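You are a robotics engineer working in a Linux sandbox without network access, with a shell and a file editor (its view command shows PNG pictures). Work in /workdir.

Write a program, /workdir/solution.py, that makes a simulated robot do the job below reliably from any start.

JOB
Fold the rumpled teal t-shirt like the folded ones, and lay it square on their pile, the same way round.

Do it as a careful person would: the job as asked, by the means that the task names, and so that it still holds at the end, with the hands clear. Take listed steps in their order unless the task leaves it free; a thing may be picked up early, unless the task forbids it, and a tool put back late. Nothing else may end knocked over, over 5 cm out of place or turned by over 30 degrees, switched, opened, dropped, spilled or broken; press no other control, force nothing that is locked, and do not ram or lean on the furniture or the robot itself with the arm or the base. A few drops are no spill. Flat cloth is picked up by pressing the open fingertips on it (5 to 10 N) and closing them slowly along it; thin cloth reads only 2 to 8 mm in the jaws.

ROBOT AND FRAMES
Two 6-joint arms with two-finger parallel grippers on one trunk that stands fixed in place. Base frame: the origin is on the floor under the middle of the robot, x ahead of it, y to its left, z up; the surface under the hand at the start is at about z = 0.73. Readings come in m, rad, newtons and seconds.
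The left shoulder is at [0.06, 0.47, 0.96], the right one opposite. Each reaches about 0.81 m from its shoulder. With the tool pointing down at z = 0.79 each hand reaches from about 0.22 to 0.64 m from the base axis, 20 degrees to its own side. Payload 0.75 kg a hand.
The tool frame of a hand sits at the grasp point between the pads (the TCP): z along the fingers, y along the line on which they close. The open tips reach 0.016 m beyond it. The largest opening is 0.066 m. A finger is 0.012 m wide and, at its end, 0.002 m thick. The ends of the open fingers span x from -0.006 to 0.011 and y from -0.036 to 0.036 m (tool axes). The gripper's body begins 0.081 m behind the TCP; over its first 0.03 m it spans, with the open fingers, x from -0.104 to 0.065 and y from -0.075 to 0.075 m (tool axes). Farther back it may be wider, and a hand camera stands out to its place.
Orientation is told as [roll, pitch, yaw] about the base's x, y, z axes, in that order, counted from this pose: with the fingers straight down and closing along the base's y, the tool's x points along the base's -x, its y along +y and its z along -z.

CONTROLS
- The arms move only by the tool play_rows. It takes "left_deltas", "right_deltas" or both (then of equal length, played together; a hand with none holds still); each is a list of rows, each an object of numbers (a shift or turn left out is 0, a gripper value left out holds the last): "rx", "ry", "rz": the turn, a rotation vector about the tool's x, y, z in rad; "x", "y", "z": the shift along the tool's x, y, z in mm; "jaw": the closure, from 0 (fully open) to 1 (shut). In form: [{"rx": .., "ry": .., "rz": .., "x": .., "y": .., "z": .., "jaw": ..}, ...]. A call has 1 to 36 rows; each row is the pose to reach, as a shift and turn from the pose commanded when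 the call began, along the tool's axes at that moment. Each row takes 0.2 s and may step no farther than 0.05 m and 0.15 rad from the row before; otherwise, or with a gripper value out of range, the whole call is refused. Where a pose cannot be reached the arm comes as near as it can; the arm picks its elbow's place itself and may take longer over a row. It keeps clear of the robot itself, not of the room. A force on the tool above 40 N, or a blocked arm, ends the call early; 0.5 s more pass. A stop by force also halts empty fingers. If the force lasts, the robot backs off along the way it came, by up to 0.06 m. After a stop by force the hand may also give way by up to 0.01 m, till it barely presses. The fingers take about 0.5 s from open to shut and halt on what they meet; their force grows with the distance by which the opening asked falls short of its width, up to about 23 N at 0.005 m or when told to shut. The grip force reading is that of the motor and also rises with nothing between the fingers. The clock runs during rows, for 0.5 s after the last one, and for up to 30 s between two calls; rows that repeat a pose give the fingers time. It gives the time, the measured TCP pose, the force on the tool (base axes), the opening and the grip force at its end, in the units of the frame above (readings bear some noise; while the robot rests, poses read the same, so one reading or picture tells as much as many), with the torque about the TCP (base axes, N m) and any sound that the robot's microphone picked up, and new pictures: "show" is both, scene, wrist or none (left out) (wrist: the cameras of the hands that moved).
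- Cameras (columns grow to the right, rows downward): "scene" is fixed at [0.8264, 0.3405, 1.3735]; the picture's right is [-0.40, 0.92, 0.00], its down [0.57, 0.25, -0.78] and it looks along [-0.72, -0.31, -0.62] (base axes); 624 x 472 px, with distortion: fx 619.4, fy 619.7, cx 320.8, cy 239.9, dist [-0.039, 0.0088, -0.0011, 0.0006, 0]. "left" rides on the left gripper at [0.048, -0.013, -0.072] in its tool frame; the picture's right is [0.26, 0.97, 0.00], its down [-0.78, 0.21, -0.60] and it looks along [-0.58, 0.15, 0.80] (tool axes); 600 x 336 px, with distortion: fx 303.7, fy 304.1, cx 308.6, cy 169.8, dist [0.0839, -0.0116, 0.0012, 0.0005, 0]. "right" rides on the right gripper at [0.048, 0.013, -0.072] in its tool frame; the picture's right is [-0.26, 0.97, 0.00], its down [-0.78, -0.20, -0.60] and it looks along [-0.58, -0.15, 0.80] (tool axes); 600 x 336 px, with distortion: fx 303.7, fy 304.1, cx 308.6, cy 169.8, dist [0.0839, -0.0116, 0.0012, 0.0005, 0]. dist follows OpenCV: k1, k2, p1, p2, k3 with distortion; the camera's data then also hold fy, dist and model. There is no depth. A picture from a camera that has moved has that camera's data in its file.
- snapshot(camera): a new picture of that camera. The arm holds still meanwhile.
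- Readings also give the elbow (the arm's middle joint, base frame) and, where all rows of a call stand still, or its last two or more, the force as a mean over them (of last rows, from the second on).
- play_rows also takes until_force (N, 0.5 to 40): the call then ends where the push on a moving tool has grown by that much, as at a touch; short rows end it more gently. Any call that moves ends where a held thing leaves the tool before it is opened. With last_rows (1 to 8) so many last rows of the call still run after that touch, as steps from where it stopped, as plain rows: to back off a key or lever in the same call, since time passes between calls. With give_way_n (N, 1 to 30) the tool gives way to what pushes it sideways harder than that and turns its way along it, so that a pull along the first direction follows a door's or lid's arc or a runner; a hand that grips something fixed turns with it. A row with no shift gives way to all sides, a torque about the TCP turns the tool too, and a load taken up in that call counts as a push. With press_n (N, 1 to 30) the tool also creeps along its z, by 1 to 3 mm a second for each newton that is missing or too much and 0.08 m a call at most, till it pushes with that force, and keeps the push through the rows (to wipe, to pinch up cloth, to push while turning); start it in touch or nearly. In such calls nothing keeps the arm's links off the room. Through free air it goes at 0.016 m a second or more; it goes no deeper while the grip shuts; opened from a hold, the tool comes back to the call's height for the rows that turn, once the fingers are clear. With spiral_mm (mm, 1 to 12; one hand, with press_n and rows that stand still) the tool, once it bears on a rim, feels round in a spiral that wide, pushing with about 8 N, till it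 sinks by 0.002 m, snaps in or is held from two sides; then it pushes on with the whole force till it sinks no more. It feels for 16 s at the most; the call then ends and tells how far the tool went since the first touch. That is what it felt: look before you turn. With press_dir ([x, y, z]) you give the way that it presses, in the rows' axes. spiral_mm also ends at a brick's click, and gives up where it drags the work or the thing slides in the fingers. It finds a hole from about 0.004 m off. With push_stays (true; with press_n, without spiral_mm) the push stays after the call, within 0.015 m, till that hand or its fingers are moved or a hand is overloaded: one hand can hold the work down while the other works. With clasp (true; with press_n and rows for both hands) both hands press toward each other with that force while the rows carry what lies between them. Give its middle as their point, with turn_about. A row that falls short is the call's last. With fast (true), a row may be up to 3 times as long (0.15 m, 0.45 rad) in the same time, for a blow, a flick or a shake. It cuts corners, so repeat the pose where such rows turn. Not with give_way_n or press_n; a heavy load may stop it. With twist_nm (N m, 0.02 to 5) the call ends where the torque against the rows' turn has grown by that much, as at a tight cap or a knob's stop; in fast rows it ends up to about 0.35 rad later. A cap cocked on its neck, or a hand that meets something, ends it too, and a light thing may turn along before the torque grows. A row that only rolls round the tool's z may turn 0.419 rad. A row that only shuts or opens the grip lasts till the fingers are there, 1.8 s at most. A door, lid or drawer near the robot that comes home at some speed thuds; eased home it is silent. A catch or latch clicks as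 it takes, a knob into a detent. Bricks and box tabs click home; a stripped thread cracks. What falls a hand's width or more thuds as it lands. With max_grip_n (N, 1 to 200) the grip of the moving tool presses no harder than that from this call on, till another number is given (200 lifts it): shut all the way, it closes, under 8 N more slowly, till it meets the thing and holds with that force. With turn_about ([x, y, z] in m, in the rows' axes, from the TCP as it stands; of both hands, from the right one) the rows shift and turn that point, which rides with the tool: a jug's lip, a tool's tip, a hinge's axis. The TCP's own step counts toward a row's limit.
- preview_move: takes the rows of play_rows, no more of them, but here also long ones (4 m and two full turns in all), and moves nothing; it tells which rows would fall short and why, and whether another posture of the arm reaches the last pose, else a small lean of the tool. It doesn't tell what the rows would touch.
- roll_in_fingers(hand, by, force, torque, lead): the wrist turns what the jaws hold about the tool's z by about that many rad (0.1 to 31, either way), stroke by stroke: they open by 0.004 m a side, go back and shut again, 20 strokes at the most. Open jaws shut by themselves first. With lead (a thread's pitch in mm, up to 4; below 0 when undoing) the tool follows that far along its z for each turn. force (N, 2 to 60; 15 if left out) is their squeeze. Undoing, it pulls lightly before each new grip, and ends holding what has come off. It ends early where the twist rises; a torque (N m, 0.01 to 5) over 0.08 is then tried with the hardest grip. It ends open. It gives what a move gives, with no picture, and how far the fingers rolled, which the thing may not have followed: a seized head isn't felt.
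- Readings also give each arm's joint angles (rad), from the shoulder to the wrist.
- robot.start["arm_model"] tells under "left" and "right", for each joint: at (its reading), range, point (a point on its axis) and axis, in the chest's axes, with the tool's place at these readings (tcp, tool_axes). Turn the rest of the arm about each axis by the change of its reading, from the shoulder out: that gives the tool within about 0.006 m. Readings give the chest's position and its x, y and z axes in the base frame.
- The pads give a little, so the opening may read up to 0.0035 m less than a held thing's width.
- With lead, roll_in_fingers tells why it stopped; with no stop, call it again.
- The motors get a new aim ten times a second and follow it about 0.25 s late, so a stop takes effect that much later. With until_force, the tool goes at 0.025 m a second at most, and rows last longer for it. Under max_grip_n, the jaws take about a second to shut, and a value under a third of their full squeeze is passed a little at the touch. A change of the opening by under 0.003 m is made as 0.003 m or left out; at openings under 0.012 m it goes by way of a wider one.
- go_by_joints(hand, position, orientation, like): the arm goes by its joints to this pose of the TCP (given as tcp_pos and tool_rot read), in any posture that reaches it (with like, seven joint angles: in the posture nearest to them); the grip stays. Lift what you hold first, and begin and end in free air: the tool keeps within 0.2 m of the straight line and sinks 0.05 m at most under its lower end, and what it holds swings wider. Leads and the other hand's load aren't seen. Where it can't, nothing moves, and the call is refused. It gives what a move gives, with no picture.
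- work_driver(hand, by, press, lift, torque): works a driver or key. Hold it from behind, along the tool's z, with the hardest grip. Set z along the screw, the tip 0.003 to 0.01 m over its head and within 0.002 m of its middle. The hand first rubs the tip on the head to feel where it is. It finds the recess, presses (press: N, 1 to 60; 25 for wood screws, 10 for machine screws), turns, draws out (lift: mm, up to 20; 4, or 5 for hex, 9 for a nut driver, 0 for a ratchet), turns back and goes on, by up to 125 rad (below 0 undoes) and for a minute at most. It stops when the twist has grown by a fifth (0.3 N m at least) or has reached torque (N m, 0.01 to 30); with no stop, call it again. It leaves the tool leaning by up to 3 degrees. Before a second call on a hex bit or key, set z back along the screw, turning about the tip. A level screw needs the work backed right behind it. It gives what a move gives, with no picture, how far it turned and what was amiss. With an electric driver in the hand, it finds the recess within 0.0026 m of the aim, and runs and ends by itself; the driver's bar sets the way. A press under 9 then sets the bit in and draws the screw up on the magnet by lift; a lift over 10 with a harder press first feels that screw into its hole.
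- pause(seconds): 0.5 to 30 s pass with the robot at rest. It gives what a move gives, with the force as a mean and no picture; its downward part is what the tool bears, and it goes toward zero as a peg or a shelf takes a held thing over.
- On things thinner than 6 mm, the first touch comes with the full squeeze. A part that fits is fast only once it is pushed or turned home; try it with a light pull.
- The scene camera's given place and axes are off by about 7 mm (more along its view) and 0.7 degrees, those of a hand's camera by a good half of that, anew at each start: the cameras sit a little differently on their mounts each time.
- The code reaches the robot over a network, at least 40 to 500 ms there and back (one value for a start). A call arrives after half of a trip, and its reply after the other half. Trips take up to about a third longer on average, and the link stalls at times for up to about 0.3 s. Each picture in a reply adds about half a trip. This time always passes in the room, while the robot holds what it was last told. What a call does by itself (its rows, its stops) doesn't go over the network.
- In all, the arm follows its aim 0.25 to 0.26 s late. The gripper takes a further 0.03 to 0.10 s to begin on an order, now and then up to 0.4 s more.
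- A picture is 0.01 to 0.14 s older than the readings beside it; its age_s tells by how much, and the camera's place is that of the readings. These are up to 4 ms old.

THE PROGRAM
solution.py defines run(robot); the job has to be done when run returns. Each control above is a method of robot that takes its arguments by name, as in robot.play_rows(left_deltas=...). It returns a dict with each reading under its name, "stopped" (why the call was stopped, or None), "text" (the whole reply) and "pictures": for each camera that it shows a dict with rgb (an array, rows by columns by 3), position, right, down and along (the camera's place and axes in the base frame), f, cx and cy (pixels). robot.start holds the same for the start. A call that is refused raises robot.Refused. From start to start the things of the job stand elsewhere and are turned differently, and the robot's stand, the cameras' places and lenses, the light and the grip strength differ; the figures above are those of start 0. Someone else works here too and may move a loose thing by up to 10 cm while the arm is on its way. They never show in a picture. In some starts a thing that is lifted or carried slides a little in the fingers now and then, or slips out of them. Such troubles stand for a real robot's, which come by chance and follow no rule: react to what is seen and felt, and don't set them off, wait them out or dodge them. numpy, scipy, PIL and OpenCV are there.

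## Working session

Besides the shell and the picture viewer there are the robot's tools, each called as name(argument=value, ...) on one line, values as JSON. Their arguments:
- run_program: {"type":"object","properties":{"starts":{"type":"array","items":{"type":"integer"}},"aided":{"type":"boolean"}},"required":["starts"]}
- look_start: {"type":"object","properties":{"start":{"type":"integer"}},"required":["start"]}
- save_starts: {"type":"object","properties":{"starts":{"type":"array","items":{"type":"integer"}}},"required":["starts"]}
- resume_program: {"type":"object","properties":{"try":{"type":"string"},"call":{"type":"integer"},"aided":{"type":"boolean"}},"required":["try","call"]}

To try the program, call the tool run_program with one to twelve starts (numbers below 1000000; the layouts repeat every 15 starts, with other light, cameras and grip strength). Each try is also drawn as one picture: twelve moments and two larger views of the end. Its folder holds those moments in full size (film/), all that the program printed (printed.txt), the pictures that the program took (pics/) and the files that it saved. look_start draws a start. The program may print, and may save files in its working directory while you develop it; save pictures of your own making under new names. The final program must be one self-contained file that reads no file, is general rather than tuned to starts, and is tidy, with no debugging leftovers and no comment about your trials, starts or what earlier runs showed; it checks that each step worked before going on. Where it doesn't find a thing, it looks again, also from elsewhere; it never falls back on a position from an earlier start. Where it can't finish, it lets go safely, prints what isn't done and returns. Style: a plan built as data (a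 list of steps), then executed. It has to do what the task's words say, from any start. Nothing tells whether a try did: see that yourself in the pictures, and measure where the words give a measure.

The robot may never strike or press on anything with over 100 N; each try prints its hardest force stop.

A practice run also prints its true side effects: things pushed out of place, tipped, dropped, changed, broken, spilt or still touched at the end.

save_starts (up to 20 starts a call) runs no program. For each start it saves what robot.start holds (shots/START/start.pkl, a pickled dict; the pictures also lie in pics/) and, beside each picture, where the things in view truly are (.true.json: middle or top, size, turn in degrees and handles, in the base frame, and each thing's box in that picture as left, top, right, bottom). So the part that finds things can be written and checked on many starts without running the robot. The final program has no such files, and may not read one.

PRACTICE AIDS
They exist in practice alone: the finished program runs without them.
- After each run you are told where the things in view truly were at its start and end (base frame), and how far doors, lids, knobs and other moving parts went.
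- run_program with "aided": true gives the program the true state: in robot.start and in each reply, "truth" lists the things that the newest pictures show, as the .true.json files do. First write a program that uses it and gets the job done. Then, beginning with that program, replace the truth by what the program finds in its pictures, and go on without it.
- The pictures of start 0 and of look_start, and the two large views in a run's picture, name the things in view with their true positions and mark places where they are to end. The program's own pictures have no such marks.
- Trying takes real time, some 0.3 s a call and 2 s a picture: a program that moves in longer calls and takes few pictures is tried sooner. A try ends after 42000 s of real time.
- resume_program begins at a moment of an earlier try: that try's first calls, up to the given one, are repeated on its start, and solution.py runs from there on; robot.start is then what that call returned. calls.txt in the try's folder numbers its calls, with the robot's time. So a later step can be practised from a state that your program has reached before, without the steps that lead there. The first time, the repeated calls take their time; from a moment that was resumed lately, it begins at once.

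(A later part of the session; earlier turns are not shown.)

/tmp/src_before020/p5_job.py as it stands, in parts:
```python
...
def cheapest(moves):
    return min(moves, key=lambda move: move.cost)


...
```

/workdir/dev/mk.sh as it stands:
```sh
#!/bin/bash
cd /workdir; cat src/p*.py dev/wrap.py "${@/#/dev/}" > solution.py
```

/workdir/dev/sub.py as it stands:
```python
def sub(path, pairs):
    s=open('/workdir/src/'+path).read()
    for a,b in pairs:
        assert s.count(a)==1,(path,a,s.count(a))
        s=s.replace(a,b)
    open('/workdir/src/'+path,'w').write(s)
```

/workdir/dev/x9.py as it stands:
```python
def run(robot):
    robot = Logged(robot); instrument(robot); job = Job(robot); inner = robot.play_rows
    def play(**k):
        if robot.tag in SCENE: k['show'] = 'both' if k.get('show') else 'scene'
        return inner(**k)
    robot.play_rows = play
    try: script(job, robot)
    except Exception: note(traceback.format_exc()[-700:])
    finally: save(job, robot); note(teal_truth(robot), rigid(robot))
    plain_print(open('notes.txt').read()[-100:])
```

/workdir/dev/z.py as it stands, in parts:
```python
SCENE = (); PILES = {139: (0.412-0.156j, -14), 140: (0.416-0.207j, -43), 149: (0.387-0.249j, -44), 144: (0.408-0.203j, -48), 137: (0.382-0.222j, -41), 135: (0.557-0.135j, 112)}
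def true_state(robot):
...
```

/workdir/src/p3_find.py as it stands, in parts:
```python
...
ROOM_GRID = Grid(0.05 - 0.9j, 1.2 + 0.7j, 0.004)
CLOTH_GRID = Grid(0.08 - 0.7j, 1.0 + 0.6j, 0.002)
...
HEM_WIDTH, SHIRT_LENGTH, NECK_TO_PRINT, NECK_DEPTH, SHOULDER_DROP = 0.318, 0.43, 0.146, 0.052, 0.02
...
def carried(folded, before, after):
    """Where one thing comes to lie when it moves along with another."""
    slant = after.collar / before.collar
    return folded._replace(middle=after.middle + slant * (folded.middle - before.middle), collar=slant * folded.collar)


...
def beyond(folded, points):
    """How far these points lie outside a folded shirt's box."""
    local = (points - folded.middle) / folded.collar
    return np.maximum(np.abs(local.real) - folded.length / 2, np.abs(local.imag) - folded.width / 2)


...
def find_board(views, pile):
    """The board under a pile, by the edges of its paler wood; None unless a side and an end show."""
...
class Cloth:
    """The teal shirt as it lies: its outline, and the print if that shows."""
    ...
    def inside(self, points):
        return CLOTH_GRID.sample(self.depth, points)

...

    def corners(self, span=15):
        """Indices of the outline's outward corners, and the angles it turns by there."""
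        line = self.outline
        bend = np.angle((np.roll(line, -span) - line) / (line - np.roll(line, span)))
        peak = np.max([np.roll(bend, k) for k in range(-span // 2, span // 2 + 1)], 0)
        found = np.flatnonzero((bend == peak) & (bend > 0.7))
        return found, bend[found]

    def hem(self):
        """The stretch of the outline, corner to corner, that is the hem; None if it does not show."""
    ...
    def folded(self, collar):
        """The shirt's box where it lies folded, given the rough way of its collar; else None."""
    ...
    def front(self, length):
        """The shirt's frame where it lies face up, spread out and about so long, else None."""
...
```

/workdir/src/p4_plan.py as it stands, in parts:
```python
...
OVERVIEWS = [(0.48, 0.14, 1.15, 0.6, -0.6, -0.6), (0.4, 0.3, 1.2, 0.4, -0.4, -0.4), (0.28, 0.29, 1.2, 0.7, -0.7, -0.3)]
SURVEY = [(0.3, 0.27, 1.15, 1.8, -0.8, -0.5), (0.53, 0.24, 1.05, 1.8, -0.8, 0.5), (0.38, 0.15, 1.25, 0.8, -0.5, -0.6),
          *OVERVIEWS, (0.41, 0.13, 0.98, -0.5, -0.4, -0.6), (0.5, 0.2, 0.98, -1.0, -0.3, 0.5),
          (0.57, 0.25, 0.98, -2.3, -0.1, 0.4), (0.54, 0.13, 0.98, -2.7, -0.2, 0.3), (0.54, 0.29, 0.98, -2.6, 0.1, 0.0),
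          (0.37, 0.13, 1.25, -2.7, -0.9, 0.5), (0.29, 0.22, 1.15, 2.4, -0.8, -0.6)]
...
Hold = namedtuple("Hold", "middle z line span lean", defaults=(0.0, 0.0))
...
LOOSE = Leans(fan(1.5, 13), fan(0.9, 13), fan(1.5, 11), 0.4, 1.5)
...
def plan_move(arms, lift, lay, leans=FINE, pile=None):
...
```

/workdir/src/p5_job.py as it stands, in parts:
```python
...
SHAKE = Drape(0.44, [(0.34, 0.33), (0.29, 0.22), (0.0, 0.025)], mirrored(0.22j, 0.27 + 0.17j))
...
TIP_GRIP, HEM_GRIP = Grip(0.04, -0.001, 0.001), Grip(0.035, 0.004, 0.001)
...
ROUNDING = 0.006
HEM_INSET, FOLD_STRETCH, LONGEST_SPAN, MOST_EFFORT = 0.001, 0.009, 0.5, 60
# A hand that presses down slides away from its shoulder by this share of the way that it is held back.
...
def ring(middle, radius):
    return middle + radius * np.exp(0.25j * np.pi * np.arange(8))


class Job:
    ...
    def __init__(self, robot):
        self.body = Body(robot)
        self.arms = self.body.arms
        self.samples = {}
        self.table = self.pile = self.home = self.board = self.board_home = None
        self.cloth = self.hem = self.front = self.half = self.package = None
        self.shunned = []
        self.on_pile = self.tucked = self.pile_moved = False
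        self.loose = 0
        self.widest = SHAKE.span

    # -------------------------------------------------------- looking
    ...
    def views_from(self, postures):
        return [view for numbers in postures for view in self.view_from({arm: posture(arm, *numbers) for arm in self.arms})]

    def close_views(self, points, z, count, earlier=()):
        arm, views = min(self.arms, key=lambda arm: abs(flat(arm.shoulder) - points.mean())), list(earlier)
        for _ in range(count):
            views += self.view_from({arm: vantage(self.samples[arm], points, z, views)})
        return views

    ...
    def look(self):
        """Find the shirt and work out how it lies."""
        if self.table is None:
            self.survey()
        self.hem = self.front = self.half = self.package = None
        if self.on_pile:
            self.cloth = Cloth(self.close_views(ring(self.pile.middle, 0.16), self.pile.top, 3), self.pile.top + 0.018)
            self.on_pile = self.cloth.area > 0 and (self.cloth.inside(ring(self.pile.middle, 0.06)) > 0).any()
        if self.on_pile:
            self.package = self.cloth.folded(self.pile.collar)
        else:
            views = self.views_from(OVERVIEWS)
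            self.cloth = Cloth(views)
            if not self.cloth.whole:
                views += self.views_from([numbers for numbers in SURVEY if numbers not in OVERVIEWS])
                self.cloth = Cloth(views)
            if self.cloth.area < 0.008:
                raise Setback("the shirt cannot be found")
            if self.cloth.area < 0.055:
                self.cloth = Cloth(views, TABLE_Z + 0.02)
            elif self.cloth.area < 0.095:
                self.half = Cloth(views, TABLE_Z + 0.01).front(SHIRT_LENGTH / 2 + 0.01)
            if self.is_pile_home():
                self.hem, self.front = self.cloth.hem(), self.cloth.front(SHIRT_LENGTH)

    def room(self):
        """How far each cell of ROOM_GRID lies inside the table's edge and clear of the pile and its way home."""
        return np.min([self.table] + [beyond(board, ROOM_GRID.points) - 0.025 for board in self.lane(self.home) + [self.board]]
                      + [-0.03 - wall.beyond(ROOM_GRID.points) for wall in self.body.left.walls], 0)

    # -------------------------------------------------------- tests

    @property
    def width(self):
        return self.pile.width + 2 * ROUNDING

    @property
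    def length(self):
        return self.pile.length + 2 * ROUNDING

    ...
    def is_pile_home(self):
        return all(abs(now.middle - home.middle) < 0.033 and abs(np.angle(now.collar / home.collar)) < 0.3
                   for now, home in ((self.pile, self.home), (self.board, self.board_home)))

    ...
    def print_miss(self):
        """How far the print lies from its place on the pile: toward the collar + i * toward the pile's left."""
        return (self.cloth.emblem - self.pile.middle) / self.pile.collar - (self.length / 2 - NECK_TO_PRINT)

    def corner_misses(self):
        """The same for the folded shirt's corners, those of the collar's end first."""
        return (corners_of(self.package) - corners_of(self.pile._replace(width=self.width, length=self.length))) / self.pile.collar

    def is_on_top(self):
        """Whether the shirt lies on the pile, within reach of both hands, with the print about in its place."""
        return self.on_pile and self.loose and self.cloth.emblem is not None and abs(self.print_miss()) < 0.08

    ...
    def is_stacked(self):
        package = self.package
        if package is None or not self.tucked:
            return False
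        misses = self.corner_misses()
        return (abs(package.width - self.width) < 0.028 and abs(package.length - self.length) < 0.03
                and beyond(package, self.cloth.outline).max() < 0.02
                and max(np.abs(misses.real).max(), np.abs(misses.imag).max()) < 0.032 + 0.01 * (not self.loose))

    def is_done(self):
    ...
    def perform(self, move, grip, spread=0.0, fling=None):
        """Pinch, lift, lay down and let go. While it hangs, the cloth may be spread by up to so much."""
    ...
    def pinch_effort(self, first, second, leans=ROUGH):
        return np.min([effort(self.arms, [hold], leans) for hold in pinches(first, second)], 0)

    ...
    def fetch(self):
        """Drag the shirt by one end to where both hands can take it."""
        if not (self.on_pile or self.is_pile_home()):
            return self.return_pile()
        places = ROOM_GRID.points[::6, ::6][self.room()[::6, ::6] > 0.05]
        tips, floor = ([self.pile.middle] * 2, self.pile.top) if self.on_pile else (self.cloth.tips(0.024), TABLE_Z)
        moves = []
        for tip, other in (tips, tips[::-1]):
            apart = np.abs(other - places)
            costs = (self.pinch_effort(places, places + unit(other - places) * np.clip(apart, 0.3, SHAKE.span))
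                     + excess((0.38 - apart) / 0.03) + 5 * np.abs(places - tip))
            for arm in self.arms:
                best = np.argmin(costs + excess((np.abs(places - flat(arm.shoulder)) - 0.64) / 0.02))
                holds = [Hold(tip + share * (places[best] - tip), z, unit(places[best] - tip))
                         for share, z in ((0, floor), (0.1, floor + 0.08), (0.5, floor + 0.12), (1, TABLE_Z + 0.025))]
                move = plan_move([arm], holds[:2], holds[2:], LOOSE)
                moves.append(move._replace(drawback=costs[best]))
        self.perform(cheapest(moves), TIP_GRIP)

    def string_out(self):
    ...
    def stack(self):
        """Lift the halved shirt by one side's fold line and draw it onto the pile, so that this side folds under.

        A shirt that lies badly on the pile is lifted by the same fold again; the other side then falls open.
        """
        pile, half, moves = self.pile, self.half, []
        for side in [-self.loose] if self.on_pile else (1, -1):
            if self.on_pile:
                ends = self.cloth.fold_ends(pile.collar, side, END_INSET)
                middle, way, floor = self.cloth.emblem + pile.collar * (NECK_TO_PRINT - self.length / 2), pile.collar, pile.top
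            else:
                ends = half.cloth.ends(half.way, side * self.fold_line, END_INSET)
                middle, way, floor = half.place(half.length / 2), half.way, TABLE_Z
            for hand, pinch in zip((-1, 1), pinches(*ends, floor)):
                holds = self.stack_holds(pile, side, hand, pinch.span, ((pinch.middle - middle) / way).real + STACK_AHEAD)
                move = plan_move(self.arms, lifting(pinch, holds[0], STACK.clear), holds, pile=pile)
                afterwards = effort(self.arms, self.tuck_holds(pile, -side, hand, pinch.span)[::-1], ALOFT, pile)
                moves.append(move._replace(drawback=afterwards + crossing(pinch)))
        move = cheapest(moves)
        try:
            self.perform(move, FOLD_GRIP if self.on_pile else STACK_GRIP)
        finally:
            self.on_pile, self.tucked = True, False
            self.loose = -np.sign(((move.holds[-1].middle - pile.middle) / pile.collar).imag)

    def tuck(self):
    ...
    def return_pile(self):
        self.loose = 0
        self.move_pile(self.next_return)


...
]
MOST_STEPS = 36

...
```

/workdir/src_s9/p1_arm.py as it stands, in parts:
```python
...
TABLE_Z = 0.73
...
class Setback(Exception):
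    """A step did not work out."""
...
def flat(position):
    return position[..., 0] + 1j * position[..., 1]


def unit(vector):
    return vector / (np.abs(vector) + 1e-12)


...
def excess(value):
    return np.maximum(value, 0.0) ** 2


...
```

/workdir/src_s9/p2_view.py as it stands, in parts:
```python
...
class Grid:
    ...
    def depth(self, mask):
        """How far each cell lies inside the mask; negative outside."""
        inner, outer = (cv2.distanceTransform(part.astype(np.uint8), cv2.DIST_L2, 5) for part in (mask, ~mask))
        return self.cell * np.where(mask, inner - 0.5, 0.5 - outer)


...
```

```bash
cd /workdir; diff -r src src_s9 | head -120; cut -c1-170 runs/039_start161/notes.txt | sed -n 1,32p;  cut -c1-170 runs/039_start157/notes.txt | sed -n 1,45p
```

```text
diff -r src/p3_find.py src_s9/p3_find.py
179c179
<         disc = morph(morph(emblem, cv2.MORPH_CLOSE, 13) & (teal < 0.5) & self.mask, cv2.MORPH_OPEN, 8)
---
>         disc = morph(emblem & self.mask, cv2.MORPH_OPEN, 8)
247c247
<         """The shirt's box where it lies folded, given the rough way of its collar; else None."""
---
>         """The shirt's box where it lies folded with the print on top and the collar roughly this way, else None."""
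249c249
<         if length > 0.3 or self.area < 0.8 * width * length:
---
>         if self.emblem is None or length > 0.3 or self.area < 0.8 * width * length:
251c251
<         way = max((way * 1j ** k for k in range(4)), key=lambda way: (collar / way).real)
---
>         way = max((way * 1j ** k for k in range(4)), key=lambda way: ((middle - self.emblem + 0.06 * collar) / way).real)
278,280c278
<         widths = np.array([front.half_width(side) for side in (1, -1)])
<         fits = -0.03 < front.length - length < 0.03 and front.bow < 0.015
<         return front if fits and widths.min() > 0.135 and widths.max() < 0.195 and widths.sum() > 0.295 else None
---
>         return front if -0.04 < front.length - length < 0.03 and min(map(front.half_width, (1, -1))) > 0.125 else None
287c285
<         across = np.linspace(-0.1, 0.1, 21)
---
>         across = np.linspace(-0.11, 0.11, 23)
diff -r src/p4_plan.py src_s9/p4_plan.py
226,227c226,227
< DRAG = Touch(-0.014, BOARD_Z, 0.0, 12, 0.022, np.pi + fan(1.65, 25), 0.93, (28, 19))
< PUSH = Touch(0.002, TABLE_Z, 0.011, 5, 0.011, fan(PUSH_CONE, 9), 0.7, (28, 28))
---
> DRAG = Touch(-0.014, BOARD_Z, 0.0, 12, 0.028, np.pi + fan(1.65, 25), 0.93, (28, 19))
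> PUSH = Touch(0.002, TABLE_Z, 0.011, 5, 0.016, fan(PUSH_CONE, 9), 0.75, (32, 12))
diff -r src/p5_job.py src_s9/p5_job.py
25a26
> SQUARING_GAIN = 1.4
261,262c262
<             stopped = body.move(Way(shifted(lacking, 0.008 * UP), grip.opening), Way(down, rows=2), Way(down), Way(down, 0.0))
<             if stopped or any(arm.width > 0.6 * grip.opening for arm in lacking):
---
>             if body.move(Way(shifted(lacking, 0.008 * UP), grip.opening), Way(down, rows=2), Way(down), Way(down, 0.0)):
474a475,484
> 
>     def square_up(self):
>         """Draw each end of the folded shirt over the pile's, by the corner that lies further in."""
>         package, pile = self.package, self.pile
>         misses = self.corner_misses().reshape(2, 2).mean(1)
>         ends = package.middle + package.collar * (np.array([package.length / 2 - 0.04, 0.03 - package.length / 2])
>                                                   - 1j * np.sign(misses.imag) * (package.width / 2 - 0.04))
>         goals = ends - SQUARING_GAIN * pile.collar * misses
>         self.perform(cheapest(plan_move(self.arms, [pinch, pinch._replace(z=pile.top + 0.03)], [goal, goal._replace(z=pile.top + 0.022)], pile=pile)
>                               for pinch, goal in zip(pinches(*ends, pile.top), pinches(*goals, pile.top + 0.03))), TUCK_GRIP)
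    pile (0.437-0.317j) -1 b[0.448, -0.31]-93 o[0.442, -0.314]-91
  [21] 3min A 0.028
fetch
    cost 0.5+6.3 [0.57+0.08j 0.31-0.11j] [-144. -144.]
    grip [0.0055]
    held [0.0051]
  [30] 7min A 0.048
shake_out
    cost 0.2+0.2 [0.37+0.03j 0.31+0.08j] [66. 82.]
    grip [0.004, 0.0066]
    span 0.44
    held [0.0035, 0.0046]
  [41] 14min A 0.098 hem
lay_flat
    cost 1.5+0.2 [0.53+0.01j 0.31-0.02j] [74. 90.]
    grip [0.0044, 0.0029]
    held [0.0037, 0.0026]
  [50] 18min A 0.133 hem flat L 0.428 hw 0.169 0.170 bow 0.003 emb 0.000 over -0.002
halve
    cost 0.5+4.2 [0.48-0.j  0.43+0.2j] [89. 26.]
    grip [0.0, 0.0031]
  setback: a pinch came up empty
    held [0.0, 0.0031]
  [60] 21min A 0.130 hem flat L 0.417 hw 0.153 0.164 bow 0.003 emb 0.003 over -0.001
halve
    cost 0.6+4.2 [0.48-0.02j 0.43+0.2j ] [92. 26.]
    grip [0.0064, 0.0053]
    held [0.0031, 0.0031]
  [69] 26min A 0.077 hem half L 0.234 hw 0.148 0.175 bow 0.003 emb -0.004 over -0.000
draw_pile
    pile (0.436-0.316j) -2 b[0.448, -0.31]-93 o[0.442, -0.314]-91
    [73] slide Dr1 sh0 (-0.1+0.091j) (0.028+0.098j) -> (0.443-0.248j) -18
    pile (0.777-0.38j) 47 b[0.781, -0.368]-44 o[0.781, -0.375]-43
  [21] 3min A 0.027
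shake_out
    cost 6.7+8.0 [0.47-0.02j 0.31-0.04j] [12. 98.]
    grip [0.0046, 0.0042]
    span 0.44
    held [0.0042, 0.0036]
  [32] 11min A 0.094 hem
lay_flat
    cost 2.6+0.4 [0.54-0.02j 0.31+0.j  ] [112.  90.]
    grip [0.0023, 0.0023]
    held [0.0023, 0.0021]
  [41] 14min A 0.129 hem
lay_flat
    cost 2.6+1.8 [0.3 -0.01j 0.65+0.j  ] [93. 90.]
    grip [0.0027, 0.003]
    held [0.0027, 0.0029]
  [50] 17min A 0.132 hem flat L 0.435 hw 0.146 0.165 bow 0.003 emb -0.001 over -0.001
halve
    cost 0.6+6.6 [0.47+0.j   0.47+0.02j] [92. 18.]
    grip [0.0059, 0.0049]
    held [0.0029, 0.004]
  [59] 22min A 0.075 hem half L 0.231 hw 0.152 0.173 bow 0.002 emb -0.000 over -0.002
draw_pile
    pile (0.776-0.38j) 48 b[0.781, -0.368]-44 o[0.781, -0.375]-43
    [63] slide Dr2 sh0 0.091j (-0.047+0.166j) -> (0.642-0.286j) 49
    pile (0.673-0.307j) 50 b[0.669, -0.293]-39 o[0.676, -0.303]-40
    [71] slide Dr3 sh0 (0.1+0.091j) (-0.069+0.158j) -> (0.576-0.228j) 78
    pile (0.61-0.246j) 74 b[0.601, -0.237]-13 o[0.612, -0.243]-16
    [79] slide Dr1 sh0 (0.1+0.091j) (-0.109+0.133j) -> (0.504-0.255j) 105
    pile (0.53-0.263j) 96 b[0.517, -0.261]9 o[0.531, -0.261]6
    [87] slide Pr1 sh0 (-0.137-0.084j) (0.138+0.054j) -> (0.435-0.183j) 115
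    pile (0.479-0.167j) 100 b[0.464, -0.159]14 o[0.482, -0.164]9
    [95] slide Dr1 sh0 (0.1+0.091j) (-0.036+0.034j) -> (0.449-0.176j) 111
    pile (0.468-0.181j) 103 b[0.453, -0.176]19 o[0.471, -0.179]14
  [105] 25min A 0.075 half L 0.231 hw 0.159 0.166 bow 0.002 emb 0.006 over -0.002
draw_pile
    pile (0.471-0.181j) 104 b[0.453, -0.176]19 o[0.471, -0.179]14
  [111] 25min A 0.075 half L 0.230 hw 0.160 0.166 bow 0.002 emb 0.002 over -0.002
stack
    cost 3.2+3.9 [0.37+0.07j 0.38-0.21j] [107. 104.]
    grip [0.0059, 0.0049]
    held [0.0044, 0.0046]
  [121] 30min A 0.049 pkg 0.265x0.222 out 0.023 off (0.011-0.021j) -0.03
      T ctr -2-5j top 0.811 neck 117+19j C -96-124j 9-194j 108+106j -101+102j b[0.453, -0.176]19 o[0.471, -0.179]14 loose -1.0 print 5+36j 11+15j 4-64j 11-58j 18+21j
```

```bash
cd /workdir; for r in runs/039_*; do awk -v r=${r: -3} '/^tuck|^RESTACK|^SPOIL|^SQUARE|^stack|^return/{t=$1} /pkg/{p=$0; sub(/.*pkg/,"",p)} /T ctr/{ if (t=="tuck") {l=$0; sub(/ b\[.*loose/,"",l); sub(/.*neck/,"",l); print r, p, "|", l} }' $r/notes.txt; done | cut -c1-200
```

```text
151  0.196x0.228 out 0.004 off (0.007-0.008j) 0.05 |  110-3j C -82-110j 113-91j 95+92j -103+81j 1.0 print 7+3j 0+2j 11-6j 13-18j 3-10j
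151  0.199x0.240 out 0.005 off (0.001-0.005j) 0.06 |  111+9j C -88-105j 100-99j 99+100j -124+80j 1.0 print 0+16j -0+8j 12-3j 2-18j -10-7j
153  0.207x0.240 out 0.005 off (0.006-0.011j) 0.10 |  109+1j C -99-119j 102-102j 94+91j -129+75j 1.0 print 1-1j 0+10j 22-8j 11-33j -10-15j
153  0.200x0.238 out 0.010 off (0.006-0.006j) 0.01 |  99+12j C -103-118j 90-101j 90+93j -138+68j 1.0 print -2+20j 10+1j 11-11j 1-13j -0-1j
154  0.171x0.234 out 0.002 off (-0+0.011j) 0.05 |  107+19j C -102-70j 117-59j 97+99j -115+88j 1.0 print 7+15j -3+7j 6+28j 3+15j -6-6j
154  0.167x0.237 out 0.003 off (0.002+0.004j) 0.12 |  102+34j C -100-56j 119-51j 96+117j -111+132j 1.0 print 8-1j -6+5j 14+31j 9+2j -11-24j
155  0.188x0.229 out 0.004 off (0.007-0.005j) 0.05 |  115-2j C -101-92j 110-87j 99+92j -117+72j 1.0 print 2-6j 0-2j 10+4j 13-8j 4-14j
155  0.198x0.226 out 0.009 off (0.011-0.012j) 0.03 |  119-13j C -100-94j 106-111j 112+92j -104+76j 1.0 print 8-5j 5-7j 11-12j 17-18j 12-13j
157  0.265x0.222 out 0.023 off (0.011-0.021j) -0.03 |  116-13j C -102-80j 102-86j 98+91j -100+83j -1.0 print None
158  0.198x0.214 out 0.006 off (0.004-0.008j) 0.03 |  107-9j C -89-103j 103-101j 89+94j -114+80j 1.0 print 3-10j -8-1j -1-8j 16-15j 9-9j
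158  0.190x0.217 out 0.004 off (0.002-0.001j) 0.02 |  110+3j C -97-84j 112-86j 95+99j -118+82j 1.0 print 10-5j -6+0j -3+2j 11-2j 8-4j
160  0.186x0.213 out 0.002 off (0.007-0.008j) 0.01 |  113+1j C -81-102j 110-97j 99+88j -103+75j 1.0 print 5+6j -1-8j 1-7j 15-9j 13-10j
161  0.192x0.219 out 0.004 off (0.007-0.009j) 0.00 |  112-11j C -99-88j 109-103j 97+88j -107+84j 1.0 print 5-3j 2-9j 2-10j 12-10j 12-9j
161  0.202x0.224 out 0.008 off (0.007-0.008j) 0.05 |  115+1j C -100-101j 109-104j 96+92j -114+90j 1.0 print 5-4j -1+3j 10-7j 15-19j 5-9j
162  0.193x0.228 out 0.005 off (0.003-0.009j) 0.03 |  108+2j C -109-104j 107-96j 100+84j -118+73j 1.0 print 8+2j -1-3j 6-8j 8-16j 1-11j
163  0.186x0.223 out 0.004 off (0.007+0.001j) -0.02 |  116-3j C -105-76j 115-88j 106+91j -104+97j 1.0 print 8+4j 4-4j 1+2j 10+6j 13-0j
163  0.197x0.220 out 0.003 off (0.004-0.005j) 0.02 |  110-8j C -107-84j 106-97j 95+94j -108+92j 1.0 print 3-5j -4-1j -1-6j 11-9j 8-4j
164  0.193x0.225 out 0.007 off (0.002-0.011j) 0.04 |  115-9j C -109-110j 113-97j 97+88j -109+83j 1.0 print 3-14j -5-4j 3-8j 8-18j -0-14j
```

```bash
cd /workdir; cat > /tmp/e2.py <<'EOF'
exec(open('/workdir/dev/sub.py').read())
sub('p5_job.py',[
("""        if self.on_pile:
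            self.cloth = Cloth(self.close_views(ring(self.pile.middle, 0.16), self.pile.top, 3), self.pile.top + 0.018)
            self.on_pile = self.cloth.area > 0 and (self.cloth.inside(ring(self.pile.middle, 0.06)) > 0).any()
        if self.on_pile:
            self.package = self.cloth.folded(self.pile.collar)
        else:
            views = self.views_from(OVERVIEWS)
            self.cloth = Cloth(views)
            if not self.cloth.whole:
                views += self.views_from([numbers for numbers in SURVEY if numbers not in OVERVIEWS])
                self.cloth = Cloth(views)
            if self.cloth.area < 0.008:
                raise Setback("the shirt cannot be found")
            if self.cloth.area < 0.055:
                self.cloth = Cloth(views, TABLE_Z + 0.02)
            elif self.cloth.area < 0.095:
                self.half = Cloth(views, TABLE_Z + 0.01).front(SHIRT_LENGTH / 2 + 0.01)
            if self.is_pile_home():
                self.hem, self.front = self.cloth.hem(), self.cloth.front(SHIRT_LENGTH)
""","""        if self.on_pile:
            self.look_on_pile()
        if not self.on_pile:
            self.look_on_table()

    def look_on_pile(self):
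        views = []
        for radius in (0.16, 0.21):
            views = self.close_views(ring(self.pile.middle, radius), self.pile.top, 2 if views else 3, views)
            self.cloth = Cloth(views, self.pile.top + 0.018)
            if self.cloth.whole and self.cloth.emblem is not None:
                break
        board = self.tucked and self.loose and find_board(views, self.pile)
        if board and abs(board.middle - self.board.middle) > 0.007:
            self.pile, self.board = carried(self.pile, self.board, board), board
        self.on_pile = self.cloth.area > 0 and (self.cloth.inside(ring(self.pile.middle, 0.06)) > 0).any()
        self.package = self.cloth.folded(self.pile.collar) if self.on_pile else None

    def look_on_table(self):
        views = []
        for postures in (OVERVIEWS, [numbers for numbers in SURVEY if numbers not in OVERVIEWS]):
            views += self.views_from(postures)
            self.cloth = Cloth(views)
            if self.cloth.whole:
                break
        if self.cloth.area < 0.008:
            raise Setback("the shirt cannot be found")
        if self.cloth.area < 0.055:
            self.cloth = Cloth(views, TABLE_Z + 0.02)
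        elif self.cloth.area < 0.095:
            self.half = Cloth(views, TABLE_Z + 0.01).front(SHIRT_LENGTH / 2 + 0.01)
        if self.is_pile_home():
            self.hem, self.front = self.cloth.hem(), self.cloth.front(SHIRT_LENGTH)
"""),
("""        package = self.package
        if package is None or not self.tucked:
            return False
        misses = self.corner_misses()
        return (abs(package.width - self.width) < 0.028 and abs(package.length - self.length) < 0.03
                and beyond(package, self.cloth.outline).max() < 0.02
                and max(np.abs(misses.real).max(), np.abs(misses.imag).max()) < 0.032 + 0.01 * (not self.loose))
""","""        \"\"\"Whether the shirt lies folded and square on the pile; each new try, and the pile's return, make this less strict.\"\"\"
        package = self.package
        if package is None or not self.tucked or (self.loose and not (self.is_on_top() and abs(self.print_miss()) < 0.04)):
            return False
        misses, slack = self.corner_misses(), 0.003 * min(self.tucks - 1, 3) if self.loose else 0.016
        return (abs(package.width - self.width) < 0.021 + slack and abs(package.length - self.length) < 0.025 + slack
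                and beyond(package, self.cloth.outline).max() < 0.016 + slack
                and np.abs(misses.imag).max() < 0.026 + slack and np.abs(misses.real).max() < 0.029 + slack)
"""),
("""        self.loose = 0
        self.widest = SHAKE.span
""","""        self.loose = self.tucks = 0
        self.widest = SHAKE.span
"""),
("""        self.shunned = []
""","""        self.shunned, self.fetched = [], []
"""),
("""        self.tucked = True

""","""        self.tucked, self.tucks = True, self.tucks + 1

"""),
("""        \"\"\"Drag the shirt by one end to where both hands can take it.\"\"\"
        if not (self.on_pile or self.is_pile_home()):
            return self.return_pile()
        places = ROOM_GRID.points[::6, ::6][self.room()[::6, ::6] > 0.05]
        tips, floor = ([self.pile.middle] * 2, self.pile.top) if self.on_pile else (self.cloth.tips(0.024), TABLE_Z)
        moves = []
        for tip, other in (tips, tips[::-1]):
            apart = np.abs(other - places)
            costs = (self.pinch_effort(places, places + unit(other - places) * np.clip(apart, 0.3, SHAKE.span))
                     + excess((0.38 - apart) / 0.03) + 5 * np.abs(places - tip))
            for arm in self.arms:
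                best = np.argmin(costs + excess((np.abs(places - flat(arm.shoulder)) - 0.64) / 0.02))
                holds = [Hold(tip + share * (places[best] - tip), z, unit(places[best] - tip))
                         for share, z in ((0, floor), (0.1, floor + 0.08), (0.5, floor + 0.12), (1, TABLE_Z + 0.025))]
                move = plan_move([arm], holds[:2], holds[2:], LOOSE)
                moves.append(move._replace(drawback=costs[best]))
        self.perform(cheapest(moves), TIP_GRIP)
""","""        \"\"\"Drag the shirt to where both hands can take it: by one end if it can be, and not twice by the same spot.\"\"\"
        if not (self.on_pile or self.is_pile_home()):
            return self.return_pile()
        places = ROOM_GRID.points[::6, ::6][self.room()[::6, ::6] > 0.05]
        tips, floor = ([self.pile.middle] * 2, self.pile.top) if self.on_pile else (self.cloth.tips(0.024), TABLE_Z)
        moves = []
        for arm in self.arms:
            for spot in tips + [self.cloth.nearest(flat(arm.shoulder) + 0.3)] * (not self.on_pile):
                other = max(tips, key=lambda tip: abs(tip - spot))
                apart = np.abs(other - places)
                costs = (self.pinch_effort(places, places + unit(other - places) * np.clip(apart, 0.3, SHAKE.span))
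                         + excess((0.38 - apart) / 0.03) + 5 * np.abs(places - spot))
                best = np.argmin(costs + excess((np.abs(places - flat(arm.shoulder)) - 0.64) / 0.02))
                holds = [Hold(spot + share * (places[best] - spot), z, unit(places[best] - spot))
                         for share, z in ((0, floor), (0.1, floor + 0.08), (0.5, floor + 0.12), (1, TABLE_Z + 0.025))]
                drawback = min(costs[best], 20) + 12 * (spot not in tips) + 12 * sum(abs(spot - old) < 0.02 for old in self.fetched)
                moves.append(plan_move([arm], holds[:2], holds[2:], LOOSE)._replace(drawback=drawback))
        move = cheapest(moves)
        self.fetched.append(move.holds[0].middle)
        self.perform(move, TIP_GRIP)
"""),
("MOST_STEPS = 36","MOST_STEPS = 28"),
("0.001, 0.009, 0.5, 60","0.001, 0.009, 0.5, 45"),
])
sub('p3_find.py',[
("""    def corners(self, span=15):""","""    def nearest(self, point):
        \"\"\"The spot well inside the cloth that is nearest to a point.\"\"\"
        cells = CLOTH_GRID.points[self.depth > min(0.025, self.depth.max() / 2)]
        return cells[np.abs(cells - point).argmin()]

    def corners(self, span=15):"""),
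])
EOF
python /tmp/e2.py; grep -h "cost" runs/03[6-9]*/notes.txt | awk '{split($2,a,"+"); if (a[1]>10) print}' | sort -k2 -n | uniq | head -40
```

```text
    cost 11.0+0.5 [0.36-0.28j 0.36-0.29j] [138. 136.]
    cost 11.4+0.0 [0.38-0.15j 0.39-0.17j] [172. 172.]
    cost 15.5+1.2 [0.42-0.08j 0.63+0.02j] [-172.   90.]
    cost 16.9+1.1 [0.37+0.06j 0.32-0.32j] [ 83. 136.]
    cost 22.9+4.5 [0.36-0.18j 0.37-0.22j] [167. 169.]
    cost 25.4+0.1 [0.65+0.02j 0.25+0.j  ] [94. 90.]
    cost 33.9+0.4 [0.28-0.25j 0.29-0.26j] [126. 121.]
    cost 46.2+9.5 [0.66+0.03j 0.29-0.16j] [-153. -153.]
    cost 49.6+9.6 [0.66+0.03j 0.29-0.16j] [-153. -153.]
    cost 50.9+9.9 [0.66+0.03j 0.29-0.16j] [-153. -153.]
    cost 51.6+9.7 [0.66+0.03j 0.29-0.16j] [-153. -153.]
    cost 52.2+9.2 [0.66+0.03j 0.29-0.16j] [-153. -153.]
    cost 52.3+9.4 [0.66+0.03j 0.29-0.16j] [-153. -153.]
    cost 52.3+9.5 [0.66+0.03j 0.29-0.16j] [-153. -153.]
    cost 52.5+9.5 [0.66+0.03j 0.29-0.16j] [-153. -153.]
    cost 52.6+9.4 [0.66+0.03j 0.29-0.16j] [-153. -153.]
    cost 52.7+9.7 [0.66+0.03j 0.29-0.16j] [-153. -153.]
    cost 52.8+9.2 [0.66+0.03j 0.29-0.16j] [-153. -153.]
    cost 52.9+9.8 [0.66+0.03j 0.29-0.16j] [-153. -153.]
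    cost 53.0+9.9 [0.66+0.03j 0.29-0.16j] [-153. -153.]
    cost 53.2+9.5 [0.66+0.03j 0.29-0.16j] [-153. -153.]
    cost 53.2+9.7 [0.66+0.03j 0.29-0.16j] [-153. -153.]
    cost 53.4+9.2 [0.66+0.03j 0.29-0.16j] [-153. -153.]
    cost 53.5+9.5 [0.66+0.03j 0.29-0.16j] [-153. -153.]
    cost 54.1+9.5 [0.66+0.03j 0.29-0.16j] [-153. -153.]
    cost 54.2+9.6 [0.66+0.03j 0.29-0.16j] [-153. -153.]
    cost 54.5+0.1 [0.66+0.03j 0.25+0.j  ] [96. 90.]
    cost 54.7+9.5 [0.66+0.03j 0.29-0.16j] [-153. -153.]
    cost 54.9+9.9 [0.66+0.03j 0.29-0.16j] [-153. -153.]
    cost 55.1+9.5 [0.66+0.03j 0.29-0.16j] [-153. -153.]
    cost 55.3+9.6 [0.66+0.03j 0.29-0.16j] [-153. -153.]
    cost 55.3+9.7 [0.66+0.03j 0.29-0.16j] [-153. -153.]
    cost 55.4+9.5 [0.66+0.03j 0.29-0.16j] [-153. -153.]
    cost 5265.2+0.0 [0.37-0.45j 0.36-0.43j] [-176. -176.]
    cost 8289.0+0.0 [0.73-0.33j 0.71-0.32j] [56. 56.]
    cost 8321.0+0.0 [0.42-0.51j 0.41-0.49j] [-176. -176.]
    cost 9902.6+0.0 [0.76-0.32j 0.73-0.31j] [46. 46.]
```

```bash
cd /workdir; grep -B3 -m1 "^stack" runs/039_start153/notes.txt | cut -c1-140; cat > /tmp/e3.py <<'EOF'
exec(open('/workdir/dev/sub.py').read())
s=open('/workdir/dev/z.py').read()
s=s.replace("PILES = {","PILES = {154: (0.387-0.121j, -11), ")
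open('/workdir/dev/z.py','w').write(s)
EOF
python /tmp/e3.py; bash dev/mk.sh x7.py x9.py z.py; python -c "
import ast;ast.parse(open('/workdir/solution.py').read())"; cat runs/038_start139/notes.txt | cut -c1-260
```

```text
    [79] slide Pr1 sh0 (0.137-0.085j) (-0.068+0.037j) -> (0.393-0.21j) -63
    pile (0.373-0.208j) -59 b[0.381, -0.202]-152 o[0.374, -0.207]-150
  [89] 23min A 0.077 half L 0.239 hw 0.183 0.147 bow 0.004 emb 0.010 over -0.001
stack
  [3] 13min A 0.045 pkg 0.229x0.215 out 0.019 off (-0.002-0.009j) 0.06
ctr -7-11j top 0.811 neck 107-41j C -102-113j 109-115j 5+181j -114+101j own 78+96j/-8 77-45j/1 12-3j/10 12+174j/-45
    cost 0.5+0.0 [0.41-0.1j  0.42-0.08j] [166. 166.]
      -85+52j/13 58+56j/11 ctr -7-11j top 0.811 neck 107-41j C -102-113j 109-115j 5+181j -113+101j own 78+96j/-8 77-45j/1 12-3j/10 12+174j/-45
      -85+53j/7 59+56j/5 ctr -7-10j top 0.812 neck 107-41j C -102-112j 108-114j 5+181j -113+103j own 78+97j/-9 77-44j/1 12-3j/9 12+174j/-45
      -85+53j/7 59+56j/5 ctr -7-10j top 0.812 neck 107-41j C -101-112j 108-114j 5+181j -113+103j own 78+96j/-9 77-44j/1 12-3j/9 12+174j/-45
      -83+54j/8 59+54j/4 ctr -7-5j top 0.825 neck 107-24j C -102-96j 110-101j 7+170j -99+104j own 78+97j/-8 78-39j/1 12+1j/9 14+162j/-45
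    grip [0.0036, 0.0038]
      -88+59j/18 57+52j/24 ctr -8-3j top 0.826 neck 106-22j C -103-93j 109-98j 9+169j -108+100j own 78+97j/-8 77-38j/1 12+1j/9 16+162j/-45
      -89+19j/59 57+13j/62 ctr -10-17j top 0.857 neck 106-24j C -103-100j 109-100j 66+98j -103+70j own 62+96j/-9 77-39j/1 11-0j/9 11+117j/-23
      -87-19j/102 60-26j/98 ctr -11-35j top 0.895 neck 106-37j C -104-107j 110-101j 26+83j -111+22j own 26+83j/1 75-38j/1 11-0j/10 8+68j/8
      -89-61j/121 63-63j/130 ctr -13-67j top 0.923 neck 109-74j C -116-28j -95-144j 116-109j 64-2j own -14+49j/1 69-42j/4 7-3j/9 10+10j/19
    held [0.0038, 0.0036]
      -89+76j/10 63+77j/20 ctr -17-16j top 0.827 neck 101-7j C -111-92j 102-90j 83+93j -119+66j own -20+54j/1 71-37j/1 7+2j/5 10+19j/12
      -92+92j/26 65+90j/46 ctr -17-15j top 0.827 neck 101-6j C -111-91j 102-89j 83+93j -117+72j own -20+54j/1 71-37j/1 7+2j/5 10+19j/12
      -93+95j/136 61+85j/137 ctr -17-15j top 0.827 neck 101-7j C -111-91j 102-89j 83+93j -117+72j own -20+54j/1 71-37j/1 7+2j/5 10+19j/12
  [22] 17min A 0.040 pkg 0.195x0.219 out 0.002 off (-0.008-0.018j) 0.07
ctr -17-15j top 0.827 neck 101-7j C -111-91j 102-89j 83+93j -117+72j own -20+54j/1 71-37j/1 7+2j/5 10+19j/12
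{'centre': [0.391, -0.172, 0.795], 'corners': [[0.282, -0.225, 0.812], [0.49, -0.271, 0.798], [0.513, -0.089, 0.788], [0.313, -0.064, 0.798]], 'top_z': 0.827, 'neck': [0.508, -0.191, 0.789]} b[0.412, -0.145]-106 o[0.411, -0.161]-103
```

```bash
cd /workdir; grep -H "^TUCK = \|^STACK_TAKE\|^STACK = \|^SIDE_GRIP" src_s*/p5_job.py src/p5_job.py | cut -c1-190; ls runs/038_start139 runs | head -20; ls -d runs/038*; grep -c . runs/038_start139/trace.txt
```

```text
src_s1/p5_job.py:TUCK = Drape(None, [(0.01, 0.05), (0.055, 0.11), (0.09, 0.11), (0.01, 0.035), (-0.015, 0.02)], None)
src_s2/p5_job.py:SIDE_GRIP, WRAP_GRIP = Grip(0.042, 0.006, 0.0024), Grip(0.055, 0.008, 0.0042)
src_s3/p5_job.py:STACK = Drape(None, [(0.28, 0.295), (0.14, 0.15), (0.04, 0.05), (0.0, 0.022)], None, 0.25)
src_s3/p5_job.py:TUCK = Drape(None, STACK.way[1:], None, 0.04)
src_s3/p5_job.py:SIDE_GRIP, FOLD_GRIP = Grip(0.042, 0.006, 0.0024), Grip(0.054, 0.008, 0.0042)
src_s4/p5_job.py:STACK = Drape(None, [(0.28, 0.295), (0.14, 0.15), (0.04, 0.05), (0.0, 0.022)], None, 0.25)
src_s4/p5_job.py:TUCK = Drape(None, STACK.way[1:], None, 0.04)
src_s4/p5_job.py:SIDE_GRIP, FOLD_GRIP = Grip(0.042, 0.006, 0.0024), Grip(0.054, 0.008, 0.0042)
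src_s5/p5_job.py:STACK = Drape(None, [(0.28, 0.295), (0.14, 0.15), (0.04, 0.05), (0.0, 0.022)], None, 0.25)
src_s5/p5_job.py:TUCK = Drape(None, STACK.way[1:], None, 0.04)
src_s5/p5_job.py:SIDE_GRIP, FOLD_GRIP = Grip(0.042, 0.006, 0.0024), Grip(0.054, 0.008, 0.0042)
src_s6/p5_job.py:STACK = Drape(None, [(0.28, 0.295), (0.14, 0.15), (0.04, 0.05), (0.0, 0.022)], None, 0.25)
src_s6/p5_job.py:TUCK = Drape(None, STACK.way[1:], None, 0.04)
src_s6/p5_job.py:SIDE_GRIP, FOLD_GRIP = Grip(0.042, 0.006, 0.0024), Grip(0.054, 0.008, 0.0042)
src_s7/p5_job.py:STACK = Drape(None, [(0.28, 0.295), (0.14, 0.15), (0.04, 0.05), (0.0, 0.022)], None, 0.25)
src_s7/p5_job.py:TUCK = Drape(None, STACK.way[1:], None, 0.04)
src_s7/p5_job.py:SIDE_GRIP, FOLD_GRIP = Grip(0.042, 0.006, 0.0024), Grip(0.054, 0.008, 0.0042)
src_s8/p5_job.py:STACK = Drape(None, [(0.28, 0.295), (0.14, 0.15), (0.04, 0.05), (0.0, 0.022)], None, 0.25)
src_s8/p5_job.py:TUCK = Drape(None, STACK.way[1:], None, 0.04)
src_s8/p5_job.py:SIDE_GRIP, STACK_GRIP, TUCK_GRIP = Grip(0.042, 0.006, 0.0024), Grip(0.054, 0.008, 0.0042), Grip(0.046, 0.007, 0.0024)
src_s8/p5_job.py:STACK_TAKE, STACK_LEAVE, TUCK_TAKE, TUCK_LEAVE = -0.016, 0.005, -0.04, -0.017
src_s9/p5_job.py:STACK = Drape(None, [(0.28, 0.295), (0.14, 0.15), (0.04, 0.05), (0.0, 0.022)], None, 0.25)
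src_s9/p5_job.py:TUCK = Drape(None, [(0.108, 0.155), (0.108, 0.155), (0.04, 0.05), (0.0, 0.022)], None, 0.06)
src_s9/p5_job.py:SIDE_GRIP, STACK_GRIP, TUCK_GRIP = Grip(0.042, 0.006, 0.0024), Grip(0.054, 0.008, 0.0042), Grip(0.046, 0.007, 0.0024)
src_s9/p5_job.py:STACK_TAKE, STACK_LEAVE, TUCK_TAKE, TUCK_LEAVE = -0.016, 0.005, -0.04, -0.017
src/p5_job.py:STACK = Drape(None, [(0.28, 0.295), (0.14, 0.15), (0.04, 0.05), (0.0, 0.022)], None, 0.25)
src/p5_job.py:TUCK = Drape(None, [(0.108, 0.155), (0.108, 0.155), (0.04, 0.05), (0.0, 0.022)], None, 0.06)
src/p5_job.py:SIDE_GRIP, STACK_GRIP, TUCK_GRIP = Grip(0.042, 0.006, 0.0024), Grip(0.054, 0.008, 0.0042), Grip(0.046, 0.007, 0.0024)
src/p5_job.py:STACK_TAKE, STACK_LEAVE, TUCK_TAKE, TUCK_LEAVE = -0.016, 0.005, -0.04, -0.017
runs:
003_start1
004_start1
005_start0
005_start10
005_start11
005_start12
005_start13
005_start14
005_start2
005_start3
005_start4
005_start5
005_start7
005_start8
006_start17
006_start2
006_start32
006_start47
006_start62
runs/038_start139
41
```

```bash
cd /workdir; cat dev/k1.py; python dev/k1.py 037_start139; python dev/k1.py 039_start154;  python dev/k1.py 039_start153; grep -n "tuck n=" runs/037_start139/trace.txt | cut -c1-260; grep -n "tuck n=" runs/038_start139/trace.txt | cut -c1-260 | head -9
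```

```text
# pinch and release errors of the on-pile moves, in the pile's frame
exec(open("/workdir/dev/h5.py").read().split("\nif __name__")[0])
import re
for r in [r for p in sys.argv[1].split(',') for r in runs(p)]:
    log,arms,views=load(r); L=open(r+'/trace.txt').read().split('\n'); last=0; out=[]
    for l in L:
        m=re.match(r'\[(\d+)\]',l)
        if m: last=int(m[1])
        elif re.match(r'##\s+(grip|held)',l) and log[last]['tag'] in ('stack','tuck'):
            o=log[last]; P=pile_at(r,last); T=[]
            for arm in arms:
                if arm.name+'_tcp_pos' not in o: continue
                arm.take_reading(o); p=arm.pose(); tip=p.position+FINGERTIP*p.axes[:,2]; g=Pose(*o['goal'][arm.name]); gt=g.position+FINGERTIP*g.axes[:,2]
                loc=lambda q:(flat(q)-P.middle)/P.collar*1000
                T.append((-loc(gt).real,f"{arm.name[0]} {loc(gt):9.0f} e {loc(tip)-loc(gt):7.0f} z {tip[2]*1000-780:3.0f}"))
            if not(o['tag']=='stack' and 'grip' in l): print(r[-3:],f"{o['tag']:5s}",l[7:11],' | '.join(t for _,t in sorted(T)))
        elif 'T ctr' in l: print('         ',re.search(r' C (.*?) b\[',l)[1])
139 stack held r   83-100j e   -7+9j z   9 | l  -85-100j e    1+5j z  18
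139 tuck  grip r    58+51j e  -1+13j z   5 | l   -93+61j e   13+4j z   7
139 tuck  held r    68+79j e   -6-4j z  15 | l   -92+79j e   -1-7j z  14
154 stack held r   88-101j e  -5+10j z  10 | l  -86-101j e   -3+4j z  15
          -90-107j 119-105j 36+195j -79+126j
154 tuck  grip r    74+51j e  -1+10j z   5 | l   -87+61j e    7+1j z   3
154 tuck  held r    70+79j e   -5-1j z  17 | l  -100+79j e   -2+1j z   6
          -102-70j 117-59j 97+99j -115+88j
          -78-84j 122-70j 100+86j -114+65j
          -104-63j 101-87j 79+84j -113+92j
154 stack held r   88-101j e   -6+4j z  11 | l  -73-101j e   -1+3j z  17
          -90-117j 120-120j 43+163j -75+118j
154 tuck  grip r    69+47j e  -3+12j z   3 | l   -86+56j e    7-1j z   2
154 tuck  held r    63+79j e   -5-3j z  18 | l  -101+79j e   -0+3j z   1
          -100-56j 119-51j 96+117j -111+132j
          -99-55j 119-54j 97+120j -101+132j
153 stack held r   82-100j e   -4+3j z  28 | l   -88-99j e   -2+1j z  22
          -103-125j 110-121j 4+188j -117+118j
153 tuck  grip r    77+46j e   -0+4j z   1 | l   -94+53j e    6-0j z   6
153 tuck  held r    81+76j e   -1-2j z  20 | l   -93+78j e   -2-3j z  21
          -99-119j 102-102j 94+91j -129+75j
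153 stack held r    68-95j e   -0+1j z   5 | l  -91-105j e   -4+0j z -12
          -94-122j 104-118j 97+77j -126+61j
153 tuck  grip r    74+48j e    0+5j z   2 | l   -92+55j e    5-5j z   5
153 tuck  held r    69+77j e   -2-4j z  19 | l  -100+78j e   -3-1j z  20
          -103-118j 90-101j 90+93j -138+68j
          -104-142j 101-125j 93+50j -128+27j
          -102-137j 95-118j 83+61j -130+43j
          -102-137j 98-114j 77+65j -131+43j
135:[99] tuck n=12 t=386.4 real=1089 r:[ 0.28 -0.29  1.2 ] e=[ 4.569 -6.726 -2.571] F=[8.9, 1.7, 5.5] w=0.0658
136:[100] tuck n=15 t=390.0 real=1091 l:[ 0.333 -0.078  0.937] e=[0.103 1.877 2.27 ] F=[-8.3, 21.8, -3.3] w=0.0463 r:[ 0.488 -0.117  0.936] e=[-2.076 -0.56   7.846] F=[-15.9, -13.3, -3.5] w=0.0475
137:[101] tuck n=4 t=391.4 real=1093 l:[ 0.333 -0.078  0.832] e=[ 1.392 -2.093  9.596] F=[2.6, -4.9, 3.7] w=0.0463 r:[ 0.488 -0.117  0.831] e=[ 2.099  3.317 11.734] F=[2.2, 2.2, 4.1] w=0.0475 right left
138:[102] tuck n=5 t=394.6 real=1165 l:[ 0.33  -0.073  0.79 ] e=[14.197 -1.285 21.025] F=[3.8, -0.6, 15.7] w=0.0038 r:[ 0.483 -0.121  0.789] e=[ 3.405 15.966 23.025] F=[6.3, 7.4, 12.0] w=0.0031
140:[103] tuck n=10 t=397.2 real=1211 l:[ 0.304 -0.182  0.94 ] e=[  2.932   4.355 -27.601] F=[4.5, -9.4, -3.4] w=0.0036 r:[ 0.467 -0.225  0.943] e=[-1.898  4.075  2.223] F=[-17.5, -11.8, -3.8] w=0.0031
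141:[104] tuck n=6 t=399.0 real=1240 l:[ 0.336 -0.052  0.815] e=[-1.177 -8.031  2.203] F=[4.6, -16.2, 1.0] w=0.0038 r:[ 0.498 -0.098  0.817] e=[-3.957  1.028  6.03 ] F=[-14.5, -10.4, 2.2] w=0.0031
143:[105] tuck n=6 t=401.6 real=1276 l:[ 0.339 -0.037  0.955] e=[ -1.837   3.399 -21.259] F=[-1.0, 2.3, -7.6] w=0.0298 r:[ 0.502 -0.084  0.957] e=[ -1.238  -0.314 -13.128] F=[-2.7, -2.0, -6.4] w=0.03
7:[4] tuck n=12 t=396.4 real=782 r:[ 0.28 -0.29  1.2 ] e=[ 4.187 -7.49   1.416] F=[8.8, 2.2, 6.2] w=0.0658
8:[5] tuck n=15 t=400.5 real=784 l:[ 0.333 -0.082  0.941] e=[-0.619 -1.276  5.179] F=[-9.1, 26.4, -4.8] w=0.0456 r:[ 0.485 -0.119  0.94 ] e=[-1.819 -3.063  9.053] F=[-16.2, -12.6, -3.9] w=0.0458
9:[6] tuck n=4 t=401.9 real=786 l:[ 0.333 -0.082  0.836] e=[ 1.101 -0.984 10.336] F=[1.0, -5.5, 4.5] w=0.0456 r:[ 0.485 -0.119  0.835] e=[-1.411  2.345 14.131] F=[3.2, 1.2, 4.3] w=0.0458 right left
10:[7] tuck n=1 t=402.9 real=789 l:[ 0.333 -0.082  0.809] e=[ 2.422 -2.722  9.071] F=[2.0, -5.8, 4.1] w=0.0456 r:[ 0.485 -0.119  0.808] e=[-2.002  4.739 12.885] F=[-8.9, -6.6, 0.7] w=0.0458 scene right left
12:[8] tuck n=2 t=404.1 real=803 l:[ 0.331 -0.076  0.794] e=[ 5.527 -6.907 17.724] F=[3.7, -15.4, 12.6] w=0.0456 r:[ 0.48  -0.123  0.793] e=[ 3.03   8.446 22.37 ] F=[11.1, 9.3, 15.1] w=0.0458 scene right left
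14:[9] tuck n=1 t=405.1 real=818 l:[ 0.331 -0.076  0.794] e=[ 5.527 -6.907 17.724] F=[3.2, -14.8, 12.7] w=0.0456 r:[ 0.48  -0.123  0.793] e=[ 2.93   8.446 22.37 ] F=[11.1, 8.8, 14.8] w=0.0458 scene right left
16:[10] tuck n=1 t=410.9 real=909 l:[ 0.331 -0.076  0.794] e=[ 7.427 -6.407 18.124] F=[-1.3, 2.1, 9.1] w=0.0036 r:[ 0.48  -0.123  0.793] e=[ 2.93   6.146 21.17 ] F=[1.6, 0.8, 12.0] w=0.0038 scene right left
19:[11] tuck n=2 t=412.1 real=928 l:[ 0.333 -0.082  0.837] e=[  1.71    4.373 -14.146] F=[-3.1, 9.2, -4.2] w=0.0036 r:[ 0.485 -0.119  0.839] e=[-3.749  1.065 -4.585] F=[-8.2, -6.4, -3.0] w=0.0036 scene right left
21:[12] tuck n=3 t=413.5 real=944 l:[ 0.323 -0.115  0.883] e=[  1.83    2.66  -19.695] F=[8.8, -24.2, -2.6] w=0.0036 r:[ 0.478 -0.155  0.885] e=[ -5.599   2.268 -14.113] F=[0.7, 1.6, -5.4] w=0.0036 scene right left
```

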